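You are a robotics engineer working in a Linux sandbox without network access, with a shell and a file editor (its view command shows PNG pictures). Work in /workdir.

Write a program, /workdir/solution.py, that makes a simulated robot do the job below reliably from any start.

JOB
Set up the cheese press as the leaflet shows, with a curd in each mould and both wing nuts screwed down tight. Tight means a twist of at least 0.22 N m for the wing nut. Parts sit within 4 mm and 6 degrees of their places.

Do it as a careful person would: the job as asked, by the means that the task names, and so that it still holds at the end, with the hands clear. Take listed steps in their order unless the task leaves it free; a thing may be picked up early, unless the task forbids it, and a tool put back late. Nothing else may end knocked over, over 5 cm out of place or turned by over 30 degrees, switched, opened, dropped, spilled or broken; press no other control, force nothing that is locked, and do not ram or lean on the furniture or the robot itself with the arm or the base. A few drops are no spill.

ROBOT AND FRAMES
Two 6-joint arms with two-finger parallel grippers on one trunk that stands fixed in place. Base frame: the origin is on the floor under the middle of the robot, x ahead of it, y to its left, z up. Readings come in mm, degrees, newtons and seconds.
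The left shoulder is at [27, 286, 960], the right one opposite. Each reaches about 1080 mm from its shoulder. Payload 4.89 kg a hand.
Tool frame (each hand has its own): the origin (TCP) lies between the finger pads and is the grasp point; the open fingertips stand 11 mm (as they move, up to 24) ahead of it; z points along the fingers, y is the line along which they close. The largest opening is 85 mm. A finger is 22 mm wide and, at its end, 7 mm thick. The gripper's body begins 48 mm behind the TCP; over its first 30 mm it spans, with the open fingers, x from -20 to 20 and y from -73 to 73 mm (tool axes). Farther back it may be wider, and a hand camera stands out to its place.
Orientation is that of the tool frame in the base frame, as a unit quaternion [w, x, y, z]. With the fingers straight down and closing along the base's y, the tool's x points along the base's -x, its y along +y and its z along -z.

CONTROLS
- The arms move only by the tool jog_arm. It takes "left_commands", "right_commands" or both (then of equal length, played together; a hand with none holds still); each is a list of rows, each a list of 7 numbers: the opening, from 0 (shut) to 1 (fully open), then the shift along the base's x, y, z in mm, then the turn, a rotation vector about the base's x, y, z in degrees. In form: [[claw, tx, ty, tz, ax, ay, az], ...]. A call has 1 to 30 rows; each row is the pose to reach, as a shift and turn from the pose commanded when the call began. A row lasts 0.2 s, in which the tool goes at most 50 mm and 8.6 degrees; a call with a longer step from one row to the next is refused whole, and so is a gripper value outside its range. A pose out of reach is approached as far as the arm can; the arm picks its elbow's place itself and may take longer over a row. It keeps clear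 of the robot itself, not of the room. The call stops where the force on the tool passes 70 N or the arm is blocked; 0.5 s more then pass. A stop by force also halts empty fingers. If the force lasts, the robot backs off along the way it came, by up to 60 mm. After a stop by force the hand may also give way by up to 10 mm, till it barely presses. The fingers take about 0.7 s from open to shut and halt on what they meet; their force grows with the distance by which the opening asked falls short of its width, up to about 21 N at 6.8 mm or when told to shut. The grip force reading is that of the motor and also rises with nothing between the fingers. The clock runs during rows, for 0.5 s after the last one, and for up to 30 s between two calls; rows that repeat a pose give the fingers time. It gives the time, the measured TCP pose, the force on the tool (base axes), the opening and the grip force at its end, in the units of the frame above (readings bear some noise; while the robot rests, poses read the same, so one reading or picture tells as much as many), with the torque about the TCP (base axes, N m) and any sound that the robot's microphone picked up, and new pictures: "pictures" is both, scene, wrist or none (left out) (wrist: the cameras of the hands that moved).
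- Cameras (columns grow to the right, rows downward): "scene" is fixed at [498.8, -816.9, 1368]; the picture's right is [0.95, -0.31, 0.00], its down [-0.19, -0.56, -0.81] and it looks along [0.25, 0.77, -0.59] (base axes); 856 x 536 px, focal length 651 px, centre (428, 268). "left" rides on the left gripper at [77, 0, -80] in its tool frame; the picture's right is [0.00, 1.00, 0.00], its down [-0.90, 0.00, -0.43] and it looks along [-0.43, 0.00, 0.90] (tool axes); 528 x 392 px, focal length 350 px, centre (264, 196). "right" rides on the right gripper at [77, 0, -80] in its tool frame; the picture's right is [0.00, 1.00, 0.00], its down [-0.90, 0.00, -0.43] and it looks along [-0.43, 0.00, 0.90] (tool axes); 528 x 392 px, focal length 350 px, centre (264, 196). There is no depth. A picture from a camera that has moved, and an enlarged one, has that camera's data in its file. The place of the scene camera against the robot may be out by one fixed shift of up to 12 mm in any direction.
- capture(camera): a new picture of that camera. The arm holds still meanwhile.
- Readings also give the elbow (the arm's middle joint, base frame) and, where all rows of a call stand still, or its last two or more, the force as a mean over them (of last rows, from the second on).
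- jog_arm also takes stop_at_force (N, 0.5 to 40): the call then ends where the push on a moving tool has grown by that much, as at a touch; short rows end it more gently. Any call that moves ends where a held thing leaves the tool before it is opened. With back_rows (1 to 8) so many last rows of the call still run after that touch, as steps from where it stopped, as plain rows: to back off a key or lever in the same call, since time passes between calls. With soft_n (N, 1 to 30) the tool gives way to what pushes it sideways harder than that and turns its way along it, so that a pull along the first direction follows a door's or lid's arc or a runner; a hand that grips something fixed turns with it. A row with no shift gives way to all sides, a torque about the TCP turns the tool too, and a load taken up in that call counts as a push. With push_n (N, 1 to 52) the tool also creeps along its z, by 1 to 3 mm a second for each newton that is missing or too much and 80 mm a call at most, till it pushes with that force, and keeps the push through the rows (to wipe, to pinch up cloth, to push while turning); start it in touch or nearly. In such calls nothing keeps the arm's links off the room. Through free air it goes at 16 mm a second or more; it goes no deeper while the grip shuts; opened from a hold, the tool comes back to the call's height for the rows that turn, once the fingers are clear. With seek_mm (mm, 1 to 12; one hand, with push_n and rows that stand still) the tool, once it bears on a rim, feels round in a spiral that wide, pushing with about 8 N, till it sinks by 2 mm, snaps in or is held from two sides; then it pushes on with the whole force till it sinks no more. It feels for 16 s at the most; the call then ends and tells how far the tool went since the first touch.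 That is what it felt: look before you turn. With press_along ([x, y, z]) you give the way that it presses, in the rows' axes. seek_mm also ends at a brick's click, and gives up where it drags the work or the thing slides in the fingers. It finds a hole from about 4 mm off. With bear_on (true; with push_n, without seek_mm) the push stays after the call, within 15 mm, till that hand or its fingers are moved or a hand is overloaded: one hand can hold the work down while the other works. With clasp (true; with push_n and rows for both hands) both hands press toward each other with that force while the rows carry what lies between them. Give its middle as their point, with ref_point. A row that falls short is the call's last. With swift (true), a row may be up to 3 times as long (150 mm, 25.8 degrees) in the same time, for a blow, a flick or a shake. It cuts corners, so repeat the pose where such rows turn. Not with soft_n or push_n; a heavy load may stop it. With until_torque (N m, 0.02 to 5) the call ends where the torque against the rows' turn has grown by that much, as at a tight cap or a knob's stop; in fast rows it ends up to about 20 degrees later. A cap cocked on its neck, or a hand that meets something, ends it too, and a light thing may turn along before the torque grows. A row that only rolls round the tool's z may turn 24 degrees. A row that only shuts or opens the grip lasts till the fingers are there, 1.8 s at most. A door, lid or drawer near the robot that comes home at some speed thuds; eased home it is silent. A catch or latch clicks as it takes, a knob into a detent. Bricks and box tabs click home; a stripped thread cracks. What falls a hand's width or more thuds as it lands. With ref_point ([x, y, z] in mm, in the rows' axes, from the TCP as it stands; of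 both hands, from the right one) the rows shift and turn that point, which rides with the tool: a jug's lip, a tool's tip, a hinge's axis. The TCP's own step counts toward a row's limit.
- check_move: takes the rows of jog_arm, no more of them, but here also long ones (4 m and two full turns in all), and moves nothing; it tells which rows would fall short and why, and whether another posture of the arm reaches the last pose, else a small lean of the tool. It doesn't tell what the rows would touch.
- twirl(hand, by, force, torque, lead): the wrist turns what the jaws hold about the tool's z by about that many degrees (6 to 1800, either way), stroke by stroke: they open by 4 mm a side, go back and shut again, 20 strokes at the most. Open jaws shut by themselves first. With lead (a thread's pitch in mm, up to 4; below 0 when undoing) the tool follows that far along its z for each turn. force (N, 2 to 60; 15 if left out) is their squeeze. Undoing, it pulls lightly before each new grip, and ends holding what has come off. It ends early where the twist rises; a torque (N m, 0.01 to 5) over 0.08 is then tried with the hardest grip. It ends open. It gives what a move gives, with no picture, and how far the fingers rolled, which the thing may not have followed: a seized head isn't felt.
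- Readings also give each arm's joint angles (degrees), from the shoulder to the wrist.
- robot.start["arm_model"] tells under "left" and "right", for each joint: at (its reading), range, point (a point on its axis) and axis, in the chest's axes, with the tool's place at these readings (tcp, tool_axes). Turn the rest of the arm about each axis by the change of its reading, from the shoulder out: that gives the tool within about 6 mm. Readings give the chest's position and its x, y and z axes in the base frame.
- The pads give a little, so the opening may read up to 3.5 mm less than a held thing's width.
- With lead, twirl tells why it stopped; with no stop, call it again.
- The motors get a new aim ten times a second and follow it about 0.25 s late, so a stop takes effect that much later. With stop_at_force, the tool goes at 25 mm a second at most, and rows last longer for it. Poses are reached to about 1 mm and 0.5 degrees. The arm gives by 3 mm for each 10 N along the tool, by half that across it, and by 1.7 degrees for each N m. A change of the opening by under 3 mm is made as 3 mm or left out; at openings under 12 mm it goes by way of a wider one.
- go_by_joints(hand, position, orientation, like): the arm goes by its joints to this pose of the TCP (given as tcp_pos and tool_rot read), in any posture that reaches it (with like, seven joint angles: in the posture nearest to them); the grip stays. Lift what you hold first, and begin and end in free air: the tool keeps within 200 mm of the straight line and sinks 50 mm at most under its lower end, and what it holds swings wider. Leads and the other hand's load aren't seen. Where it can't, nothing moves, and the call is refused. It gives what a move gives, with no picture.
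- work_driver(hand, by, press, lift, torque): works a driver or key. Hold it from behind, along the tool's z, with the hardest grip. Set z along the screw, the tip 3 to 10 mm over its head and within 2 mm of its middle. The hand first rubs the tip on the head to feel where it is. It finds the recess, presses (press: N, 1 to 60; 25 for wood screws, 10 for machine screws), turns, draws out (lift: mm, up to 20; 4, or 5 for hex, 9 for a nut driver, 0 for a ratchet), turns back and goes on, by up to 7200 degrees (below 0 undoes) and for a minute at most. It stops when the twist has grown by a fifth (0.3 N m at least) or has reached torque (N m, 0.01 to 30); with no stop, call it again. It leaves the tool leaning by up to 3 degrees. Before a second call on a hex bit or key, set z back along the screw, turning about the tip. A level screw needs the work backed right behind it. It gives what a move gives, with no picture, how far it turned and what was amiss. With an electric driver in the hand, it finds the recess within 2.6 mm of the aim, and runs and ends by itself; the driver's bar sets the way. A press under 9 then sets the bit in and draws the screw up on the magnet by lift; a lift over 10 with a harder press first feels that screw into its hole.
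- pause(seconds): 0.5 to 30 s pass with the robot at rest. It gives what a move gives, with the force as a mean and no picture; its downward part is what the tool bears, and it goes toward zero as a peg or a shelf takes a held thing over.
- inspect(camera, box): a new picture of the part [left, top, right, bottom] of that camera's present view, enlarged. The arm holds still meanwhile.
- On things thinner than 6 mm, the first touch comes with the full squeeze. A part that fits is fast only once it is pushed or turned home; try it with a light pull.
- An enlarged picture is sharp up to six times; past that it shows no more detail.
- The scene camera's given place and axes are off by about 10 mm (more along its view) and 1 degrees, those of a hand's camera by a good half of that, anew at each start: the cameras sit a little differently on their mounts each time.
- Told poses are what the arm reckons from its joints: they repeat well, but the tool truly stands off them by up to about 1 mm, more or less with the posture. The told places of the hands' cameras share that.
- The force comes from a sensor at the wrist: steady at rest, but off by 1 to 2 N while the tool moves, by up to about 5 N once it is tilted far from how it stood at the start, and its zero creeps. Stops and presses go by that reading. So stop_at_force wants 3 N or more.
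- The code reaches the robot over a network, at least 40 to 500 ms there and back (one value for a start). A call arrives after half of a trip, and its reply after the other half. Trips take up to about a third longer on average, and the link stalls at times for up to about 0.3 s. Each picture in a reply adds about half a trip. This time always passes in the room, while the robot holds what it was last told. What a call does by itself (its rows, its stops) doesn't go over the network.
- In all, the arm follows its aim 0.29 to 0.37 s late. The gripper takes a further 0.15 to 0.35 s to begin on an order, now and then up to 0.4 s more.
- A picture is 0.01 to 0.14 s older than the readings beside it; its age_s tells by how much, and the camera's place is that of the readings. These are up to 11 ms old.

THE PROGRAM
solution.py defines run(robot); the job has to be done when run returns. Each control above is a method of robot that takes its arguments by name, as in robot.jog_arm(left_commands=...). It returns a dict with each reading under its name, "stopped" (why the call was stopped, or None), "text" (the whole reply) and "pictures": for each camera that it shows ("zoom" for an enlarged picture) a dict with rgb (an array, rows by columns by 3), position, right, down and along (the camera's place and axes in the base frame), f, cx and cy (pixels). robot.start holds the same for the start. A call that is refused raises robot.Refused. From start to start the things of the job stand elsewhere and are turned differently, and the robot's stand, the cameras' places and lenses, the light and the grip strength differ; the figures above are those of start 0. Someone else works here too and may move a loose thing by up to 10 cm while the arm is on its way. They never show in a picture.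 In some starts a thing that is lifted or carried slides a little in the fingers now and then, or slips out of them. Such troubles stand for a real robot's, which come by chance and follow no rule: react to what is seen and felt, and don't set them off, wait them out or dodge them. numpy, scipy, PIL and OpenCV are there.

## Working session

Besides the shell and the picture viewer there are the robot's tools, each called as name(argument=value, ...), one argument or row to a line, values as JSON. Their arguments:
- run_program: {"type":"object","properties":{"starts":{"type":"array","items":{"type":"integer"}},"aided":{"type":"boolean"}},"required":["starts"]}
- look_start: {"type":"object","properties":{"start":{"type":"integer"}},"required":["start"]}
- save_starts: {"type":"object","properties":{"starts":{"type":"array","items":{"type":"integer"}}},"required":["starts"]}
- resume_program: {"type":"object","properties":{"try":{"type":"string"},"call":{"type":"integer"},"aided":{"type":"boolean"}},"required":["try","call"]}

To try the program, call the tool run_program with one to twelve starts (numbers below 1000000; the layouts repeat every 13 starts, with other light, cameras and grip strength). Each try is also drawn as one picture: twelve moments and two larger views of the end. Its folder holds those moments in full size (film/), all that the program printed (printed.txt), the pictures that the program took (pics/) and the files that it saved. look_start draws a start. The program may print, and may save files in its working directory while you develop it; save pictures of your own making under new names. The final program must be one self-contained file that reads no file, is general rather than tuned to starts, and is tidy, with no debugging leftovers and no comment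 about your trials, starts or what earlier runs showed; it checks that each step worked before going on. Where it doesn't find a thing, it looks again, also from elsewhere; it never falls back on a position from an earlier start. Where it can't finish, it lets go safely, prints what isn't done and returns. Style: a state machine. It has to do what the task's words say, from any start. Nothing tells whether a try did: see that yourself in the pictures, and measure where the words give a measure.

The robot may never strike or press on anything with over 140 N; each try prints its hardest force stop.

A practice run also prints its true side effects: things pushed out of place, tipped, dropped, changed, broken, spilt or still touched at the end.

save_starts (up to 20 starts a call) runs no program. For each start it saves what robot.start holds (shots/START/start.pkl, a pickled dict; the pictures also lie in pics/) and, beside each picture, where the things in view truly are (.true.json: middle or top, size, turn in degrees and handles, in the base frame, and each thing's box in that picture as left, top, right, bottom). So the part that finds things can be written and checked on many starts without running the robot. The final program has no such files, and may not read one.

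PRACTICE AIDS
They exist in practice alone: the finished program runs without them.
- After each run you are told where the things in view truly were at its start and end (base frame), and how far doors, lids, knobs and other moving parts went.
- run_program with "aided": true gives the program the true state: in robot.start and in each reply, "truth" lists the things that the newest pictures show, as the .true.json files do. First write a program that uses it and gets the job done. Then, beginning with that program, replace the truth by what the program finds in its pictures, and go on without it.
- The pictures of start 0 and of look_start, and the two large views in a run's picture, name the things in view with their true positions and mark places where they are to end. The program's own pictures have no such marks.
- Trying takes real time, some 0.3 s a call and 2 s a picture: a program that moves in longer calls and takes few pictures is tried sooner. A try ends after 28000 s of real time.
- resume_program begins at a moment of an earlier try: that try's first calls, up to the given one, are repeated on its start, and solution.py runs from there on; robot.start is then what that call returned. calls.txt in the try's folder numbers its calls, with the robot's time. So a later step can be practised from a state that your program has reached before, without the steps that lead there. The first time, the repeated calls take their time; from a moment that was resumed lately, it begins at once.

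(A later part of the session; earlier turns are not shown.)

```bash
cd /workdir; ls; ls dev; wc -l dev/[a-h]_*.py; cat dev/build.sh
```

```text
dev
pics
runs
shots
solution.py
start0
P.pkl
a_geom.py
b_shape.py
bak22
bak23
bak24
bak26
bak27
base0.py
build.sh
c48.py
c_kind.py
cal.pkl
cal2.pkl
cal3.py
cal4.py
cal5.py
cal6.py
d_view.py
dv.py
e_scene.py
ed.py
f_plan.py
g_arm.py
h_job.py
h_job_v1.txt
layouts.pkl
loc0.py
mont.py
ng.py
p1.py
pan0.py
pv.py
st.py
t1.py
t2.py
t3.py
t4.py
t5.py
t6.py
t7.py
t8.py
t9.py
x_dbg.py
x_id.py
x_id_old.py
x_rec.py
zerr.py
   166 dev/a_geom.py
   338 dev/b_shape.py
   117 dev/c_kind.py
   292 dev/d_view.py
   263 dev/e_scene.py
   345 dev/f_plan.py
   110 dev/g_arm.py
   767 dev/h_job.py
  2398 total
#!/bin/bash
# build.sh [final | "opt dict" [run call]]
cd /workdir/dev
cat a_geom.py b_shape.py c_kind.py d_view.py e_scene.py f_plan.py g_arm.py h_job.py > ../solution.py
if [ "$1" != final ]; then cat x_dbg.py >> ../solution.py; echo "OPT=dict($1)" >> ../solution.py
 if [ -n "$2" ]; then echo "RESUME=('$2',$3)" >> ../solution.py; else echo "RESUME=None" >> ../solution.py; fi; fi
```

```bash
cd /workdir/dev; cat g_arm.py
```

```text
# ---------------------------------------------------------------- an arm

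FULL_OPENING = 85.0


class Arm:
    """One arm with its gripper and camera."""

    def __init__(self, robot, side):
        self.robot, self.side, self.sign = robot, side, 1 if side == "left" else -1
        self.kinematics, self.camera = Kinematics(robot.start, side), Camera()
        self.home = hand_pose(self.kinematics.root + (360, self.sign * 10, 130))
        self.asked = FULL_OPENING
        self.lens = robot.start["pictures"][side]
        self.note(robot.start)
        self.camera.note_mount(self.tool, self.lens)

    def note(self, reply):
        w, x, y, z = reply[self.side + "_tool_rot"]
        self.tool = pose(Rotation.from_quat([x, y, z, w]).as_matrix(), reply[self.side + "_tcp_pos"])
        self.width, self.squeeze = reply[self.side + "_width"], reply[self.side + "_finger_force"]
        self.force, self.torque = np.array(reply[self.side + "_ft_force"]), np.array(reply[self.side + "_wrist_torque"])

    def facing(self, points):
        """Upright tool poses at the points, with the wrist in the middle of its range."""
        return hand_pose(points, heading(points - self.kinematics.root))

    def play(self, poses, **options):
        """Moves through the poses. Returns why that ended early, or None."""
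        for first in range(0, len(poses), 30):
            part = poses[first:first + 30]
            rows = np.c_[np.full(len(part), self.asked / FULL_OPENING), part[:, :3, 3] - self.tool[:3, 3],
                         turn_vector(part[:, :3, :3] @ self.tool[:3, :3].T)]
            reply = self.robot.jog_arm(**{self.side + "_commands": rows.round(3).tolist()}, **options)
            self.note(reply)
            if reply["stopped"]:
                return reply["stopped"]
        return None

    @property
    def parked(self):
        return self.miss(self.home) < 20

    def miss(self, goal):
        """How far the tool is from a pose, a degree counting as 2 mm."""
        return np.linalg.norm(np.r_[goal[:3, 3] - self.tool[:3, 3], 2 * turn_vector(goal[:3, :3] @ self.tool[:3, :3].T)])

    def follow(self, poses):
        """Moves through free air and makes sure that the tool arrives."""
        goal = poses[-1]
        stopped = self.play(np.concatenate([poses, goal[None]]))
        if not stopped and self.miss(goal) > 2.5:
            stopped = self.play(self.kinematics.between(self.tool, goal, 10))
        if stopped or self.miss(goal) > 8:
            raise Trouble(f"the {self.side} hand did not arrive ({stopped})")

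    def move(self, goal, step=15.0):
        self.follow(self.kinematics.between(self.tool, goal, step))

    def feel(self, goal, force, slow=5.0):
        """Moves straight to goal, the last stretch slowly, until it meets that force. Returns the way left, or None."""
        way = goal[:3, 3] - self.tool[:3, 3]
        near = shifted(goal, -unit(way) * min(slow, np.linalg.norm(way)))
        poses = np.concatenate([self.kinematics.between(self.tool, near, 4.5), self.kinematics.between(near, goal, 1.2)])
        if self.play(poses, stop_at_force=force):
            return float((goal[:3, 3] - self.tool[:3, 3]) @ unit(way))
        return None

    def press(self, poses, force, **options):
        """Moves through the poses while it bears down with that force."""
        self.play(poses, push_n=force, press_along=[0, 0, -1], **options)

    def wrist_roll(self, tool=None):
        return float(self.kinematics.solve(self.tool if tool is None else tool)[1])

    def roll(self, angle, rate, sink=0.0, **options):
        """Turns the upright hand about its own axis, clockwise from above, sinking as it goes."""
        count = int(np.ceil(abs(angle) / rate))
        share = np.arange(1, count + 1)[:, None] / max(count, 1)
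        return self.play(shifted(self.tool @ pose(turn(share * angle * Z)), -share * sink * Z), **options) if count else None

    def set_fingers(self, opening):
        self.asked = float(np.clip(opening, 0, FULL_OPENING))
        self.play(self.tool[None])

    def grip_softly(self, width):
        """Shuts the fingers on a soft thing, a little farther each time, until they just hold it."""
        for bite in (2.0, 2.7, 3.4):
            self.set_fingers(width + 5)
            self.set_fingers(width - bite)
            if self.squeeze > 2.3:
                break

    def look(self):
        reply = self.robot.capture(camera=self.side)
        self.note(reply)
        self.camera.note_mount(self.tool, reply["pictures"][self.side])
        return View(reply["pictures"][self.side], self.camera, self.width)

    def zoom(self, points, border=12.0):
        """An enlarged picture that holds the points."""
        local = apply(inverse(self.tool @ self.camera.mount @ self.camera.fix), points)
        depth, middle = np.maximum(local[:, 2:], 20), np.array([self.lens["cx"], self.lens["cy"]])
        pixels, pad = middle + self.lens["f"] * local[:, :2] / depth, self.lens["f"] * border / depth
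        low, high = np.clip((pixels - pad).min(0), 0, 2 * middle - 60), np.clip((pixels + pad).max(0), 60, 2 * middle)
        box = np.r_[low, np.maximum(high, low + 40)]
        reply = self.robot.inspect(camera=self.side, box=[int(round(v)) for v in box])
        return View(reply["pictures"]["zoom"], self.camera, self.width)
```

```bash
cd /workdir/dev; sed -n 1,400p h_job.py
```

```text
# ---------------------------------------------------------------- the job

LIKELY_HEIGHT = 742.0
BAR_TOP, PITCH, SNUG, TIGHT = 174.0, 1.25, 0.12, 0.35
WING_OPENING, FORK_OPENING, FORK_PLAY = WING_SPAN + 14, 22.0, 25.0
MOST_ROLL, HOLDING_FORCE, DRAGGING_FORCE = 155.0, 20.0, 4.0
MOST_STEPS, MOST_HANDLINGS, MOST_REVIEWS, MOST_TROUBLES, MOST_STROKES = 900, 60, 14, 25, 100
# Where a part that sticks on its way in is tried next: along and across the camera's view.
PECKS = ((0, 0), (1.3, 0), (-1.3, 0), (0, 1.3), (0, -1.3), (2.6, 0), (-2.6, 0))


class Seat:
    """A place in the press: its kind of part, x and height on the base, how far the part sinks past the rim, how far
    the hand may lean, and from how high the part finds its own way down."""

    def __init__(self, kind, x, z, depth, most_lean, free_fall=4.0):
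        self.kind, self.x, self.z, self.depth, self.most_lean, self.free_fall = kind, x, z, depth, most_lean, free_fall
        self.on_post, self.thing, self.snug, self.tight = z + depth == POST_TOP, None, False, False


def seats_in_order():
    pockets, posts = (-POCKET_X, POCKET_X), (-POST_X, POST_X)
    return ([Seat(PAN, 0, 28, 5, 42, 2.25)] + [Seat(MOULD, x, 32, 13, 22) for x in pockets]
            + [Seat(CURD, x, 32, 58, 22, 15) for x in pockets] + [Seat(FOLLOWER, x, 80, 10, 32) for x in pockets]
            + [Seat(WOODEN_BAR, 0, 118, 76, 15)] + [Seat(SPRING, x, 132, 62, 22, 42) for x in posts]
            + [Seat(RED_BAR, 0, 162, 32, 15)] + [Seat(NUT, x, 182, 12, 22) for x in posts])


class Job:
    """The state machine. Each state is a method that returns the next one."""

    def __init__(self, robot):
        self.robot, self.arms = robot, [Arm(robot, "left"), Arm(robot, "right")]
        self.scene, self.seats = None, seats_in_order()
        self.thing = self.seat = self.site = self.grasp = self.taken_from = self.last_seen = None
        self.worker = self.holder = None
        self.arm, self.views, self.failed = self.arms[0], [], []
        self.steps = self.handlings = self.drags = self.losses = self.reviews = 0
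        self.troubles = self.mishaps = self.strokes = 0

    def run(self):
        state = self.survey
        while state:
            self.steps += 1
            try:
                state = self.finish() if self.steps == MOST_STEPS else state()
            except (Trouble, self.robot.Refused) as trouble:
                print("Trouble:", trouble)
                self.troubles += 1
                state = self.recover if self.troubles < MOST_TROUBLES and self.steps < MOST_STEPS else self.finish
                if self.troubles > MOST_TROUBLES + 2:
                    state = self.report

    @property
    def base(self):
        return self.scene.all(BASE)[0]

    def placed(self):
        return [seat.thing for seat in self.seats if seat.thing]

    def loose(self, *kinds):
        return [thing for thing in self.scene.things if thing.kind in kinds and thing not in self.placed()]

    def nearest_arm(self, things):
        middle = np.mean([thing.middle for thing in things], axis=0)
        return min(self.arms, key=lambda arm: np.linalg.norm(middle - arm.kinematics.root))

    # -------------------------------------------------------------- moving and looking

    def park(self, arm):
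        if not arm.parked:
            arm.follow(route(self.scene, arm, arm.home, swept_hand(arm.width), step=45))

    def travel(self, arm, goal, opening=FULL_OPENING):
        """Takes a hand to a pose, with what it holds, after the other one has got out of the way."""
        if not self.holder:
            self.park(self.arms[arm is self.arms[0]])
        self.arm = arm
        if self.grasp:
            balls = np.vstack([hand_balls(self.grasp.width), self.thing.kind.balls(self.grasp.held)])
            arm.follow(route(self.scene, arm, goal, balls, [self.thing], 6 if self.thing.kind is BASE else 25))
        else:
            arm.asked = opening
            arm.follow(route(self.scene, arm, goal, swept_hand(max(opening, arm.width)), step=45))

    def overview(self, arm, target, yaw, lean=0.0):
        """A picture of the target from high above, the hand leaning outward as far as its reach demands."""
        outward = np.cross(unit((target - arm.kinematics.root) * (1, 1, 0)), Z)
        tools = hand_pose((0, 0, 0), yaw, np.arange(lean, 45, 3)[:, None] * outward)
        cameras = tools @ MOUNT
        tools = shifted(tools, target - cameras[:, :3, 3] - 400 * cameras[:, :3, 2])
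        tools[:, 2, 3] = np.maximum(tools[:, 2, 3], target[2] + 270)
        goal = tools[np.argmax(np.minimum(arm.kinematics.spare(tools), 10))]
        if self.scene:
            self.travel(arm, goal)
        else:
            arm.move(goal, 45)
        return arm.look()

    def sweep(self, turn_by=0.0):
        """Pictures of the whole board and what is round it."""
        views = []
        for arm in sorted(self.arms, key=lambda arm: arm.parked):
            for x, y, yaw, lean in ((270, -40, 0, 0), (290, 60, -80, 10), (40, 90, -85, 15), (20, -30, 0, 0),
                                    (60, 20, 65, 10), (270, 50, 80, 10)):
                target = apply(self.scene.board.place, (-arm.sign * x, y, BOARD_THICKNESS))
                views.append(self.overview(arm, target, arm.sign * yaw + turn_by, lean))
        return views

    def close_look(self, thing, unlike=(), border=20.0):
        """An enlarged picture of a thing by the better placed camera, from another side than the views in unlike."""
        sights = [view.place[:3, 2] for view in unlike]
        options = [(*viewpoint(self.scene, arm, thing.middle, 270, sights), arm) for arm in self.arms]
        near = self.nearest_arm([thing])
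        cost, tool, arm = min(options, key=lambda o: o[0] + 2 * (o[2] is not near) + 1.5 * o[2].parked)
        if not np.isfinite(cost):
            raise Trouble(f"no view of the {thing.kind.name}")
        self.travel(arm, tool)
        return arm.zoom(apply(thing.place, thing.kind.hull), border)

    def examine(self, thing):
        """Corrects the place of a thing by close looks from two sides. Returns whether it is there."""
        self.views = [self.close_look(thing)]
        self.views.append(self.close_look(thing, self.views))
        seen = self.scene.pin_down(thing, self.views)
        if seen.score > LEAST_SCORE:
            thing.place = seen.place
        return seen.score > LEAST_SCORE

    def check_press(self, views):
        """Corrects the place of the press if the pictures show it; the farther off, the clearer they have to."""
        base = self.scene.refit(self.base, views)
        way = np.abs(apply(base.place, BASE.hull) - apply(self.base.place, BASE.hull)).max()
        shows = base.score > min(LEAST_SCORE + way / 50, 0.65) or (base.support > 0.65 and way < 3)
        if shows:
            self.move_press(base.place)
        return shows

    def move_press(self, place):
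        """Notes that the base stands at place, and with it all that is fitted."""
        change = place @ inverse(self.base.place)
        self.base.place = place
        for thing in self.placed():
            thing.place = change @ thing.place

    def find_missing(self, views):
        """Searches for the parts that are not known, first where and as they are likely to lie."""
        searches = [(kind, 130 * (kind is not WOODEN_BAR), False) for kind in PARTS] + [(kind, 130, True) for kind in PARTS]
        for kind, margin, thorough in searches:
            wanted = kind.count - len(self.scene.all(kind))
            if wanted:
                self.scene.search(kind, views, wanted, margin, thorough)

    # -------------------------------------------------------------- states: finding and choosing

    def survey(self):
        """Finds the board and the base, calibrates the hand cameras, and finds the parts."""
        self.scene, views = None, []
        for arm in self.arms:
            target = np.array([790, arm.sign * 260, LIKELY_HEIGHT])
            own = [self.overview(arm, target, arm.sign * yaw + 10 * self.troubles) for yaw in (-30, 30)]
            arm.camera.balance(own)
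            views += own
            if arm is self.arms[0]:
                arm.move(arm.home, 45)
        board = rough_board(views, LIKELY_HEIGHT)
        if board is None:
            raise Trouble("the board is not in sight")
        self.scene = Scene(board)
        views += self.sweep()
        for arm in self.arms:
            own = [view for view in views if view.camera is arm.camera]
            arm.camera.balance(own)
            calibrate_on_fingers(arm.camera, own)
        self.scene.board.place = rough_board(views, LIKELY_HEIGHT)
        if not self.scene.settle(views):
            raise Trouble("the base is not in sight")
        self.find_missing(views)
        return self.choose

    def review(self):
        """Looks everything over again, each time from elsewhere, and with care where a thing was last seen."""
        self.reviews += 1
        views = self.sweep((0, 25, -25)[self.reviews % 3])
        if self.last_seen:
            arm, spot = self.nearest_arm([self.last_seen]), np.r_[self.last_seen.middle[:2], LIKELY_HEIGHT]
            views += [self.overview(arm, spot, heading(spot - arm.kinematics.root) + yaw) for yaw in (-75, 0, 75)]
        places = [self.base.place] + [thing.place for thing in Scene(self.scene.board.place).search(BASE, views, 1, 60)]
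        fits = []
        for place in places:
            self.move_press(max(place @ BASE.spins, key=lambda spun: spun[:3, 0] @ places[0][:3, 0]))
            fits.append(self.scene.refit(self.base, views))
        self.move_press(max(fits, key=lambda base: base.support).place)
        self.scene.things = [thing for thing in self.scene.things if thing not in self.loose(*PARTS)]
        self.find_missing(views)
        return self.choose

    def choose(self):
        """Picks the next thing to move: the base and what is in its way, then the parts in the leaflet's order."""
        self.thing = self.seat = self.site = None
        self.mishaps = 0
        empty = [seat for seat in self.seats if not seat.thing]
        if not empty:
            return self.hold_base if self.reviews <= MOST_REVIEWS else self.finish
        if any(len(self.scene.all(kind)) < kind.count for kind in PARTS) and self.reviews < 2:
            return self.review
        if self.handlings > MOST_HANDLINGS:
            return self.finish
        if not self.loose(empty[0].kind):
            return self.look_in_seats if self.reviews < MOST_REVIEWS else self.finish
        if len(empty) == len(self.seats):
            self.thing = self.plan_site()
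        if not self.thing:
            candidates = self.loose(empty[0].kind)
            self.thing = min(candidates, key=lambda t: tilt(t.place) + np.linalg.norm(t.middle - self.base.middle) / 10)
            root = self.nearest_arm(candidates).kinematics.root
            self.seat = max((seat for seat in empty if seat.kind is empty[0].kind),
                            key=lambda seat: np.linalg.norm(apply(self.base.place, (seat.x, 0, 0)) - root))
        return self.locate

    def plan_site(self):
        """Chooses where the base is to stand. Returns what has to be moved for that, or None."""
        loose = self.loose(*PARTS)
        post_arm, pocket_arm = (self.nearest_arm(self.scene.all(kind) or loose) for kind in (NUT, MOULD))
        places, costs = base_sites(self.scene, post_arm, pocket_arm)
        if np.isfinite(costs[0]):
            return None
        places, costs = places[np.isfinite(costs)], costs[np.isfinite(costs)]
        gaps = np.array([gaps_to_base(places, thing.kind.balls(thing.place)[:, :3]) for thing in loose])
        costs += np.sum(np.maximum(45 - gaps, 0) / 15 + 20 * (gaps < 10), axis=0)
        costs += 100 * (gaps_to_base(places, apply(self.scene.board.place, BOARD.surface)) < 10)
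        best = np.argmin(costs)
        self.site = places[best]
        return loose[np.argmin(gaps[:, best])] if gaps[:, best].min() < 10 else self.base

    def locate(self):
        """Measures the thing closely before it is taken."""
        return self.take if self.examine(self.thing) else self.lose_track

    def lose_track(self):
        print(f"The {self.thing.kind.name} is not where it was.")
        self.last_seen = self.thing
        self.losses += 1
        return self.review if self.thing.kind is BASE or self.losses % 4 == 0 else self.look_nearby

    def look_nearby(self):
        """Searches for the thing round the place where it was, from three sides."""
        thing, views = self.thing, []
        for _ in range(3):
            views.append(self.close_look(thing, views, 110))
        self.scene.things.remove(thing)
        return self.choose if self.scene.search(thing.kind, views, 1, 200, True) else self.review

    def look_in_seats(self):
        """Looks whether the part that is wanted next, and is nowhere to be seen, has fallen into a seat or onto it."""
        empty = [seat for seat in self.seats if not seat.thing]
        for seat in empty:
            self.seat, self.thing = seat, Thing(seat.kind, self.base.place @ pose(position=(seat.x, 0, seat.z)))
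            if seat.kind is empty[0].kind and self.reviews % 4 == 2 and self.examine(self.thing):
                self.scene.things.append(self.thing)
                return self.check_again
        return self.review

    # -------------------------------------------------------------- states: taking and setting down

    def goal(self, seat):
        """Where a part belongs, and the part that it sits in, if any, each as last seen."""
        host = {MOULD: PAN, CURD: MOULD, FOLLOWER: MOULD}.get(seat.kind)
        goal = self.base.place @ pose(position=(seat.x, 0, seat.z))
        for other in self.seats:
            if other.kind is host and other.x in (0, seat.x):
                offset = other.thing.place[:3, 3] - apply(self.base.place, (other.x, 0, 0))
                return shifted(goal, offset * (1, 1, 0)), other.thing
        return goal, None

    def rim(self, seat):
        return self.base.place[2, 3] + seat.z + seat.depth

    def final_placing(self, grasp):
        """Cost and tool pose for putting the thing straight where it belongs."""
        kind, seat = self.thing.kind, self.seat
        if kind is BASE:
            return best_placing(self.scene, grasp, self.thing, self.site @ kind.spins, most_lean=20)
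        if not seat:
            return np.inf, None
        spins = MOULD.spins if kind is NUT else kind.spins
        floor = self.rim(seat) + 2.5 if kind is CURD else -np.inf
        return best_placing(self.scene, grasp, self.thing, self.goal(seat)[0] @ spins, 0.0, seat.depth + 15,
                            seat.most_lean, floor, 40)

    def spots(self, arms):
        reserved = [] if self.site is None else Thing(BASE, self.site).solids()
        return free_spots(self.scene, arms, self.thing, reserved)

    def plan_grasp(self):
        """The best grasp that takes the thing to its place or, failing that, to a better one on the board, or None."""
        options = [grasp for arm in self.arms for grasp in grasps(self.scene, arm, self.thing)]
        for grasp in options:
            grasp.cost += 1.5 * grasp.arm.parked + 1.5 * self.failed.count((self.thing.kind, grasp.family))
        options.sort(key=lambda grasp: grasp.cost)
        spots = {arm: self.spots([arm]) for arm in self.arms}
        for placing in (self.final_placing, lambda g: best_setting_down(self.scene, g, self.thing, spots[g.arm])):
            best, least = None, np.inf
            for grasp in options:
                cost, grasp.release = placing(grasp) if grasp.cost < least else (np.inf, None)
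                if grasp.cost + cost < least:
                    best, least = grasp, grasp.cost + cost
            if best:
                return best
        return None

    def worth_tipping(self):
        """Whether the thing is a nut on its hub that can be tipped onto its wings, and from there be stood up."""
        nut = self.thing
        if nut.kind is not NUT or abs(tilt(nut.place) - 90) > 18 or abs(nut.place[2, 0]) > 0.5:
            return False
        if all(np.isinf(plan_tipping(self.scene, arm, nut)[0]) for arm in self.arms):
            return False
        grasp = self.grasp_at(on_wing_tips(self.scene, nut))
        return bool(grasp and grasp.rights_it)

    def last_look(self, arm, tool, opening):
        """Brings the hand before the thing and measures it again. If it has moved, returns the state for that."""
        thing, before = self.thing, self.thing.place
        self.travel(arm, backed(tool, BACK_OFF), opening)
        view = arm.zoom(apply(thing.place, thing.kind.hull))
        now = self.scene.refit(thing, [view])
        if now.score < 0.35:
            return self.lose_track
        if np.linalg.norm(now.middle - thing.middle) > 4:
            thing.place = now.place
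            return self.locate
        self.views = [old for old in self.views if old.camera is arm.camera] + [view]
        self.scene.measure(thing, self.views)
        return self.take if thing.kind.turned(before, thing.place) > 4 else None

    def take(self):
        """Grips the thing and lifts it."""
        self.handlings += 1
        thing, grasp = self.thing, self.plan_grasp()
        if not (grasp and grasp.rights_it) and self.worth_tipping():
            return self.tip_over
        if not grasp:
            return self.drag
        arm, before = grasp.arm, thing.middle
        instead = self.last_look(arm, grasp.tool, grasp.opening)
        if instead:
            return instead
        tool = shifted(grasp.tool, (thing.middle - before) * (1, 1, not grasp.at_ground))
        if not self.grip(grasp, tool):
            print(f"The fingers did not get the {thing.kind.name}.")
            self.failed.append((thing.kind, grasp.family))
            arm.set_fingers(grasp.opening)
            arm.move(backed(arm.tool, BACK_OFF))
            self.mishaps += 1
            return self.locate if self.mishaps < 2 else self.lose_track
        self.grasp, self.taken_from = grasp, thing.place
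        if grasp.at_ground:
            return self.stand_up
        arm.move(shifted(arm.tool, (15 if thing.kind is BASE else 25) * Z), 6)
        return self.carry

    def grasp_at(self, place):
        """The grasp that the thing would get if it lay at that place."""
        self.thing.place, place = place, self.thing.place
        grasp = self.plan_grasp()
        self.thing.place = place
        return grasp

    def plan_drag(self, arm):
        """Tool pose and way for a drag, another each time, and if possible one after which the thing can be gripped."""
        thing, helpful, others = self.thing, [], []
        for way in ways_to_drag(self.scene, arm, thing)[:16] if thing.kind is not BASE else ():
            tool = dragging_pose(self.scene, arm, thing, way) if len(helpful) <= self.drags % 4 else None
            if tool is not None:
                (helpful if self.grasp_at(shifted(thing.place, 0.8 * way)) else others).append((tool, way))
        if not helpful + others:
            raise Trouble(f"no way to take the {thing.kind.name}")
        return helpful[-1] if helpful else others[self.drags % len(others)]

    def drag(self):
        """Draws a thing that can't be gripped where it lies to a place with more room."""
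        thing, arm = self.thing, self.nearest_arm([self.thing])
        tool, way = self.plan_drag(arm)
        self.drags += 1
        self.travel(arm, backed(tool, BACK_OFF), 0)
        if arm.feel(tool, 4) is not None or arm.feel(shifted(tool, -14 * Z), 3, 14) is not None:
            arm.press(arm.kinematics.between(arm.tool, shifted(arm.tool, way), 2.5), DRAGGING_FORCE)
            thing.place = shifted(thing.place, way)
        arm.move(shifted(arm.tool, 30 * Z))
        self.last_seen = thing
        return self.look_nearby

    def tip_over(self):
        """Presses the wings of a lying nut to the ground. It stays so, and then their tips are easy to grip."""
        nut = self.thing
        plans = [(*plan_tipping(self.scene, arm, nut), arm) for arm in self.arms]
        _, tool, arm = min(plans, key=lambda plan: plan[0] + 1.5 * plan[2].parked)
```

```bash
cd /workdir/dev; sed -n 400,770p h_job.py
```

```text
        _, tool, arm = min(plans, key=lambda plan: plan[0] + 1.5 * plan[2].parked)
        before = nut.middle
        instead = self.last_look(arm, tool, TIPPING_OPENING)
        if instead:
            return instead
        tool = shifted(tool, (nut.middle - before) * (1, 1, 0))
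        start = shifted(tool, 6 * Z - 4.5 * unit(nut.place[:3, 2] * (1, 1, 0)))
        arm.move(shifted(start, 15 * Z))
        if arm.feel(start, 4, 10) is None and arm.feel(tool, 3, 8) is None:
            arm.feel(shifted(tool, -2.5 * Z), 3)
        arm.move(shifted(arm.tool, 30 * Z), 6)
        nut.place = on_wing_tips(self.scene, nut)
        return self.look_nearby

    def stand_up(self):
        """Puts a fallen nut on its foot. It creeps out of a grip at the very fingertips, so this is one move."""
        self.travel(self.arm, shifted(self.grasp.release, 1.0 * Z))
        self.let_go()
        return self.check_set_down

    def grip(self, grasp, tool):
        """Brings the fingers round the thing, feeling for the ground if need be, and shuts them. Returns success."""
        arm = grasp.arm
        if (arm.feel(tool, 5) or 0) > 2.5:
            return False
        if grasp.at_ground:
            advance = (pad_tip(grasp.width) - pad_tip(arm.width)) * -tool[2, 2]
            arm.feel(shifted(tool, -(advance + 4) * Z), 3, 12)
            tool = shifted(tool, np.clip(arm.tool[2, 3] + advance + 0.9 - tool[2, 3], -1.5, 1.5) * Z)
            arm.move(shifted(tool, -0.4 * Z), 2)
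        if self.thing.kind is CURD:
            arm.grip_softly(grasp.width)
        else:
            arm.set_fingers(0)
        grasp.held = grasp.as_taken = shifted(grasp.held, (inverse(arm.tool) @ tool)[:3, 3] * (1, 0, 1))
        return -4.5 < arm.width - grasp.width < 3

    def look_at_held(self, also=np.zeros((0, 3))):
        """Finds how the thing sits in the fingers; it may have slid or turned. Returns the picture."""
        grasp, kind = self.grasp, self.thing.kind
        if not grasp.holds:
            raise Trouble(f"the {kind.name} has left the fingers")
        self.thing.place = self.arm.tool @ grasp.held
        view = self.arm.zoom(np.vstack([apply(self.thing.place, kind.hull), also]), 15)
        if kind is BASE:
            best, slid = self.scene.refit(self.thing, [view], (6, 6, 2, 1, 1, 8), 30), True
        else:
            best, slid = fit_in_hand(kind, view, grasp.as_taken, grasp.width)
        if best.support < 0.35:
            raise Trouble(f"the {kind.name} doesn't show in the fingers")
        grasp.held, self.thing.place = inverse(view.tool) @ best.place, best.place
        if slid:
            grasp.as_taken = grasp.held
        return view

    def carry(self):
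        """Sees how the thing is held, and takes it to its place if it can go there."""
        self.look_at_held()
        cost, tool = self.final_placing(self.grasp)
        if not np.isfinite(cost):
            return self.set_aside
        if self.thing.kind is BASE:
            return self.set_down(tool)
        self.travel(self.arm, self.looking_pose(tool))
        return self.fit_in

    def set_aside(self):
        """Puts the thing on a free spot of the board, from where it can be taken in a better way, or else back."""
        user = self.nearest_arm([self.base] + self.loose(self.thing.kind))
        spots = self.spots([self.arm, user]) or self.spots([self.arm])
        cost, tool = best_setting_down(self.scene, self.grasp, self.thing, spots)
        if not np.isfinite(cost):
            cost, tool = best_placing(self.scene, self.grasp, self.thing, self.taken_from[None])
        if not np.isfinite(cost):
            raise Trouble(f"no place to put the {self.thing.kind.name}")
        return self.set_down(tool)

    def set_down(self, tool):
        """Takes the thing to where this tool pose puts it, and lowers it unless it has shifted on the way."""
        self.travel(self.arm, shifted(tool, 20 * Z))
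        planned = apply(self.arm.tool @ self.grasp.held, self.thing.kind.hull)
        self.look_at_held()
        if np.abs(apply(self.thing.place, self.thing.kind.hull) - planned).max() > 12:
            return self.carry
        self.lower_and_let_go()
        return self.check_set_down

    def lower_and_let_go(self):
        thing, arm = self.thing, self.arm
        gap = self.scene.gap(thing.kind, arm.tool @ self.grasp.held, leave_out=thing)[0]
        arm.feel(shifted(arm.tool, -(gap + 8) * Z), 6 if thing.kind is BASE else 3, 12)
        self.let_go()

    def let_go(self):
        self.thing.place = self.arm.tool @ self.grasp.held
        self.arm.set_fingers(self.grasp.opening)
        self.grasp = None
        self.arm.move(backed(self.arm.tool, BACK_OFF))

    def check_set_down(self):
        """Sees where the thing has come to stand."""
        thing = self.thing
        self.scene.let_settle(thing, 6 if thing.kind.bar else 12)
        if not (self.examine(thing) if thing.kind is BASE else self.scene.measure(thing, [self.close_look(thing)])):
            return self.lose_track
        return self.review if self.mishaps else self.choose

    # -------------------------------------------------------------- states: fitting a part

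    def over_seat(self, tool):
        """The tool pose raised until the camera sees the seat under the held part."""
        return shifted(tool, (self.rim(self.seat) + (26 if self.seat.on_post else 8) - (tool @ self.grasp.held)[2, 3]) * Z)

    def looking_pose(self, tool):
        """The same, but beside the posts for a bar, which would hide them."""
        inward = tool[:3, 1] * np.sign(tool[:3, 1] @ (self.arm.kinematics.root - tool[:3, 3]))
        return shifted(self.over_seat(tool), 45 * self.seat.kind.bar * inward)

    def aim(self):
        """Measures the press, the held part and its seat. Returns the pose that the part is to get."""
        seat, arm, thing = self.seat, self.arm, self.thing
        thing.place = arm.tool @ self.grasp.held
        press_shows = self.check_press([arm.look()])
        goal, host = self.goal(seat)
        if seat.on_post:
            posts = [self.base.place @ pose(position=(x, 0, 0)) for x in ((seat.x,) if seat.x else (-POST_X, POST_X))]
            post = Thing(POST, min(posts, key=lambda place: apart(place, arm.tool @ MOUNT)))
            view = self.look_at_held(apply(post.place, POST.hull))
            found = fit(POST.shape, post.place, [view], (1, 1, 0.4, 0.02, 0.02, 0.02), CLOSE_REACHES, self.scene.solids([self.base]))
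            seen = found.support > 0.5 and found.count > 15
            goal = shifted(goal, (found.place[:3, 3] - post.place[:3, 3]) * (seen, seen, 0))
        else:
            view = self.look_at_held(apply(goal, MOULD.hull))
            seen = host and self.scene.measure(host, [view], (1.5, 1.5, 0.05, 0.02, 0.02, 1), 3)
            goal = self.goal(seat)[0]
        if not (seen or press_shows):
            raise Trouble("the press is not where it was")
        upright = levelled(thing.place, thing.middle)[:3, :3]
        if seat.kind.round or seat.kind is NUT:
            return pose(upright, goal[:3, 3])
        return max(goal @ seat.kind.spins, key=lambda place: place[:3, 0] @ upright[:, 0])

    def line_up(self):
        """Brings the part upright over its seat. Returns the tool pose that seats it."""
        seat, grasp, arm = self.seat, self.grasp, self.arm
        for _ in range(3):
            tool = self.aim() @ inverse(grasp.held)
            if arm.miss(self.looking_pose(tool)) < 7:
                break
            others = self.scene.obstacles([self.thing] + self.placed())
            if not np.isfinite(rate(arm, tool[None], [self.over_seat(tool)[None]], grasp.balls - (0, 0, 0, 3), others)[0]):
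                raise Trouble(f"the {seat.kind.name} can't go in as it is held")
            arm.move(self.looking_pose(tool), 5)
        if seat.kind.bar:
            arm.move(self.over_seat(tool), 10)
        return tool

    def fit_in(self):
        """Lowers the part until it rests in its seat, and lets go. A curd is let down the last stretch."""
        seat, grasp, arm = self.seat, self.grasp, self.arm
        for along, across in PECKS:
            tool = shifted(self.line_up(), along * unit(np.cross(arm.tool[:3, 1], Z)))
            if seat.kind.bar:
                tool = turned_about(tool, np.degrees(across / (2 * POST_X)) * Z, apply(tool, MOUNT[:3, 3]))
            else:
                tool = shifted(tool, across * tool[:3, 1])
            arm.move(shifted(tool, (seat.depth + 5) * Z), 6)
            if seat.kind is CURD:
                short = self.rim(seat) + 2.5 - apply(tool, grasp.balls[:, :3])[:, 2].min()
                left = arm.feel(shifted(tool, max(short, 0) * Z), 5) or 0
            else:
                left = (arm.feel(shifted(tool, -3 * Z), 5, 6) or 0) - 3
            if not grasp.holds or left < seat.free_fall:
                place = tool @ grasp.held
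                self.let_go()
                self.thing.place = place
                return self.check_fitted
            print(f"The {seat.kind.name} stuck {left:.1f} mm over its seat.")
            arm.move(self.over_seat(arm.tool), 6)
            arm.move(self.looking_pose(tool), 10)
        raise Trouble(f"the {seat.kind.name} does not go in")

    def sits_right(self, place, most_tilt):
        """Whether the part is in its seat at that place. A nut may be screwed part of the way down."""
        goal, kind = self.goal(self.seat)[0], self.seat.kind
        height, askew = place[2, 3] - goal[2, 3], wrap(heading(place[:3, 0]) - heading(goal[:3, 0]), 180)
        if kind is NUT:
            return apart(place, goal) < 7 and -16 < height < 3.5 and tilt(place) < most_tilt
        return apart(place, goal) < 4 and abs(height) < 3.5 and tilt(place) < most_tilt and (kind.round or abs(askew) < 4)

    def check_fitted(self):
        """Looks whether the part sits where it belongs. The long parts, and any in doubt, get a second check."""
        thing = self.thing
        seen = self.scene.refit(thing, [self.arm.zoom(apply(thing.place, thing.kind.hull))], (2, 2, 0.7, 0.7, 0.7, 3), 3)
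        if thing.kind is PAN or thing.kind.bar or seen.support < 0.65 or not self.sits_right(seen.place, 3):
            return self.check_again
        return self.accept(seen.place)

    def check_again(self):
        """Measures the part from two other sides, and the press with it."""
        thing = self.thing
        if not self.examine(thing):
            return self.lose_track
        self.check_press(self.views + [self.arm.look()])
        if self.sits_right(thing.place, 2.5 if thing.kind is PAN else 6):
            return self.accept(thing.place)
        print(f"The {thing.kind.name} does not sit right.")
        return self.choose

    def accept(self, place):
        """Notes the part as fitted."""
        height = self.goal(self.seat)[0][2, 3]
        self.thing.place = levelled(place, place[:3, 3])
        self.thing.place[2, 3] = min(place[2, 3], height) if self.thing.kind is NUT else height
        self.seat.thing, self.last_seen = self.thing, None
        return self.choose

    # -------------------------------------------------------------- states: the wing nuts

    def nut_seats(self):
        return [seat for seat in self.seats if seat.kind is NUT]

    def hold_base(self):
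        """One hand presses the base onto the board, or it would turn with the nuts that the other hand screws down."""
        tops = np.array([seat.thing.middle + 30 * Z for seat in self.nut_seats()])
        self.worker = max(self.arms, key=lambda arm: arm.kinematics.spare(arm.facing(tops)).min())
        arm = self.arms[self.worker is self.arms[0]]
        tool = pressing_pose(self.scene, arm, room_for_turning(self.worker, tops))
        if tool is not None:
            self.travel(arm, backed(tool, BACK_OFF), 0)
            base = self.scene.refit(self.base, [arm.look()])
            if base.support < 0.4 or apart(base.place, self.base.place) > 5:
                raise Trouble("the press is not where it was")
            arm.move(tool)
            if arm.feel(shifted(tool, -22 * Z), 4, 22) is None:
                raise Trouble("the fingers do not meet the base")
            self.holder = arm
            arm.press(np.array([arm.tool] * 8), HOLDING_FORCE, bear_on=True)
        return self.choose_nut

    def release_base(self):
        arm, self.holder = self.holder, None
        if arm:
            arm.move(shifted(backed(arm.tool, 20), 10 * Z), 6)

    def choose_nut(self):
        """Picks the higher of the nuts that are not tight; they go down in turns, so that the bars stay level."""
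        slack = [seat for seat in self.nut_seats() if not seat.tight]
        if not slack or self.strokes > MOST_STROKES:
            return self.finish
        self.seat = max(slack, key=lambda seat: seat.thing.place[2, 3])
        self.thing = self.seat.thing
        return self.reach_nut

    def fork(self):
        """The tool pose, with the wrist wound back, in which the fingers stand beside the hub and behind the wings."""
        place = self.thing.place
        tools = hand_pose(apply(place, (0, 0, 5 + pad_tip(FORK_OPENING))), heading(place[:3, 0]) + np.array([-15, 165]))
        rolls = self.worker.kinematics.solve(tools)[1]
        return tools[np.argmin(np.where(rolls > -MOST_ROLL, rolls, np.inf))]

    def look_at_nut(self, slack, spread):
        """Corrects the place of the nut on its post. Returns whether it shows there."""
        nut = self.thing
        seen = self.scene.refit(nut, [self.worker.zoom(apply(nut.place, NUT.hull))], (*slack, 0.05, 0.05, 10), spread)
        if seen.score > 0.33:
            nut.place = seen.place
        return seen.score > 0.33

    def doubt_nut(self):
        """Takes both hands off the press, to see from elsewhere whether the nut is still on its post or, as one that
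        is screwed on can't have left it, where the press is."""
        self.losses += 1
        self.worker.move(shifted(self.worker.tool, 30 * Z))
        self.release_base()
        if self.thing.place[2, 3] < self.goal(self.seat)[0][2, 3] - PITCH:
            return self.review
        self.seat.thing = None
        return self.check_again

    def reach_nut(self):
        """Brings the open fingers down round the wings."""
        arm = self.worker
        self.travel(arm, shifted(self.fork(), 30 * Z), WING_OPENING)
        if not self.look_at_nut((1, 1, 0.5), 4):
            return self.doubt_nut
        arm.move(shifted(self.fork(), 20 * Z))
        if (arm.feel(self.fork(), 5) or 0) > 2.5:
            raise Trouble("the fingers do not get round the wing nut")
        return self.turn_nut

    def turn_nut(self):
        """One stroke of up to half a turn: fast while the nut runs freely, slowly up to the full twist near the bar."""
        arm, seat, nut = self.worker, self.seat, self.thing
        other, = [other for other in self.nut_seats() if other is not seat]
        bar_top = self.base.place[2, 3] + BAR_TOP
        self.strokes += 1
        seat.snug |= nut.place[2, 3] < bar_top + 0.8
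        rate, twist = (4, TIGHT) if seat.snug else (15, SNUG)
        start = arm.wrist_roll()
        angle = min(180 + FORK_PLAY, MOST_ROLL - start, 30 * rate)
        arm.set_fingers(FORK_OPENING)
        resists = "torque" in (arm.roll(angle, rate, PITCH * angle / 360, until_torque=twist) or "")
        turned = max(arm.wrist_roll() - start - FORK_PLAY, 0)
        nut.place = flat_pose(*nut.place[:2, 3], nut.place[2, 3] - PITCH * turned / 360, heading(nut.place[:3, 0]) - turned)
        seat.tight, seat.snug = resists and seat.snug, resists or seat.snug
        other.tight &= turned < 20
        arm.set_fingers(WING_OPENING)
        ahead = nut.place[2, 3] < min(bar_top + 0.8, other.thing.place[2, 3] - 0.3) and not other.tight
        if seat.tight or ahead or self.strokes > MOST_STROKES:
            arm.move(shifted(arm.tool, 30 * Z))
            return self.choose_nut
        return self.wind_back

    def wind_back(self):
        """Turns the open hand back for the next stroke."""
        arm = self.worker
        arm.roll(arm.wrist_roll(self.fork()) - arm.wrist_roll(), 23)
        if not self.look_at_nut((0.2, 0.2, 0.15), 1):
            return self.doubt_nut
        if arm.miss(self.fork()) > 2:
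            arm.move(self.fork())
        return self.turn_nut

    # -------------------------------------------------------------- states: mishaps and the end

    def recover(self):
        """Gets the hand free, puts down what it still holds, and has everything looked over."""
        arm = self.arm
        self.mishaps += 1
        self.release_base()
        if not self.scene or not self.scene.all(BASE):
            for arm in self.arms:
                arm.move(arm.home, 45)
            return self.survey
        if self.grasp and self.grasp.holds:
            if self.mishaps < 3:
                arm.move(shifted(arm.tool, 10 * Z), 5)
                return self.set_aside
            self.lower_and_let_go()
        elif self.grasp:
            self.let_go()
            if self.seat and apart(self.thing.place, self.goal(self.seat)[0]) < 25:
                self.thing.place = shifted(self.thing.place, self.goal(self.seat)[0][:3, 3] - self.thing.place[:3, 3])
                return self.check_fitted
        elif arm.tool[2, 3] < self.scene.table + 260:
            arm.set_fingers(max(arm.width, arm.asked, WING_OPENING * (self.strokes > 0)))
            arm.move(backed(arm.tool, BACK_OFF))
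        self.last_seen = self.thing
        return self.review

    def finish(self):
        """Leaves the hands empty and clear."""
        self.release_base()
        if self.grasp:
            self.lower_and_let_go()
        for arm in sorted(self.arms, key=lambda arm: arm is not self.arm) if self.scene else ():
            self.park(arm)
        return self.report

    def report(self):
        undone = [f"a {seat.kind.name} is not fitted" for seat in self.seats if not seat.thing]
        undone += ["a wing nut is not tight" for seat in self.seats if seat.kind is NUT and not seat.tight]
        print("Not done: " + "; ".join(undone) + "." if undone else "The press is set up and both wing nuts are tight.")


def run(robot):
    Job(robot).run()
```

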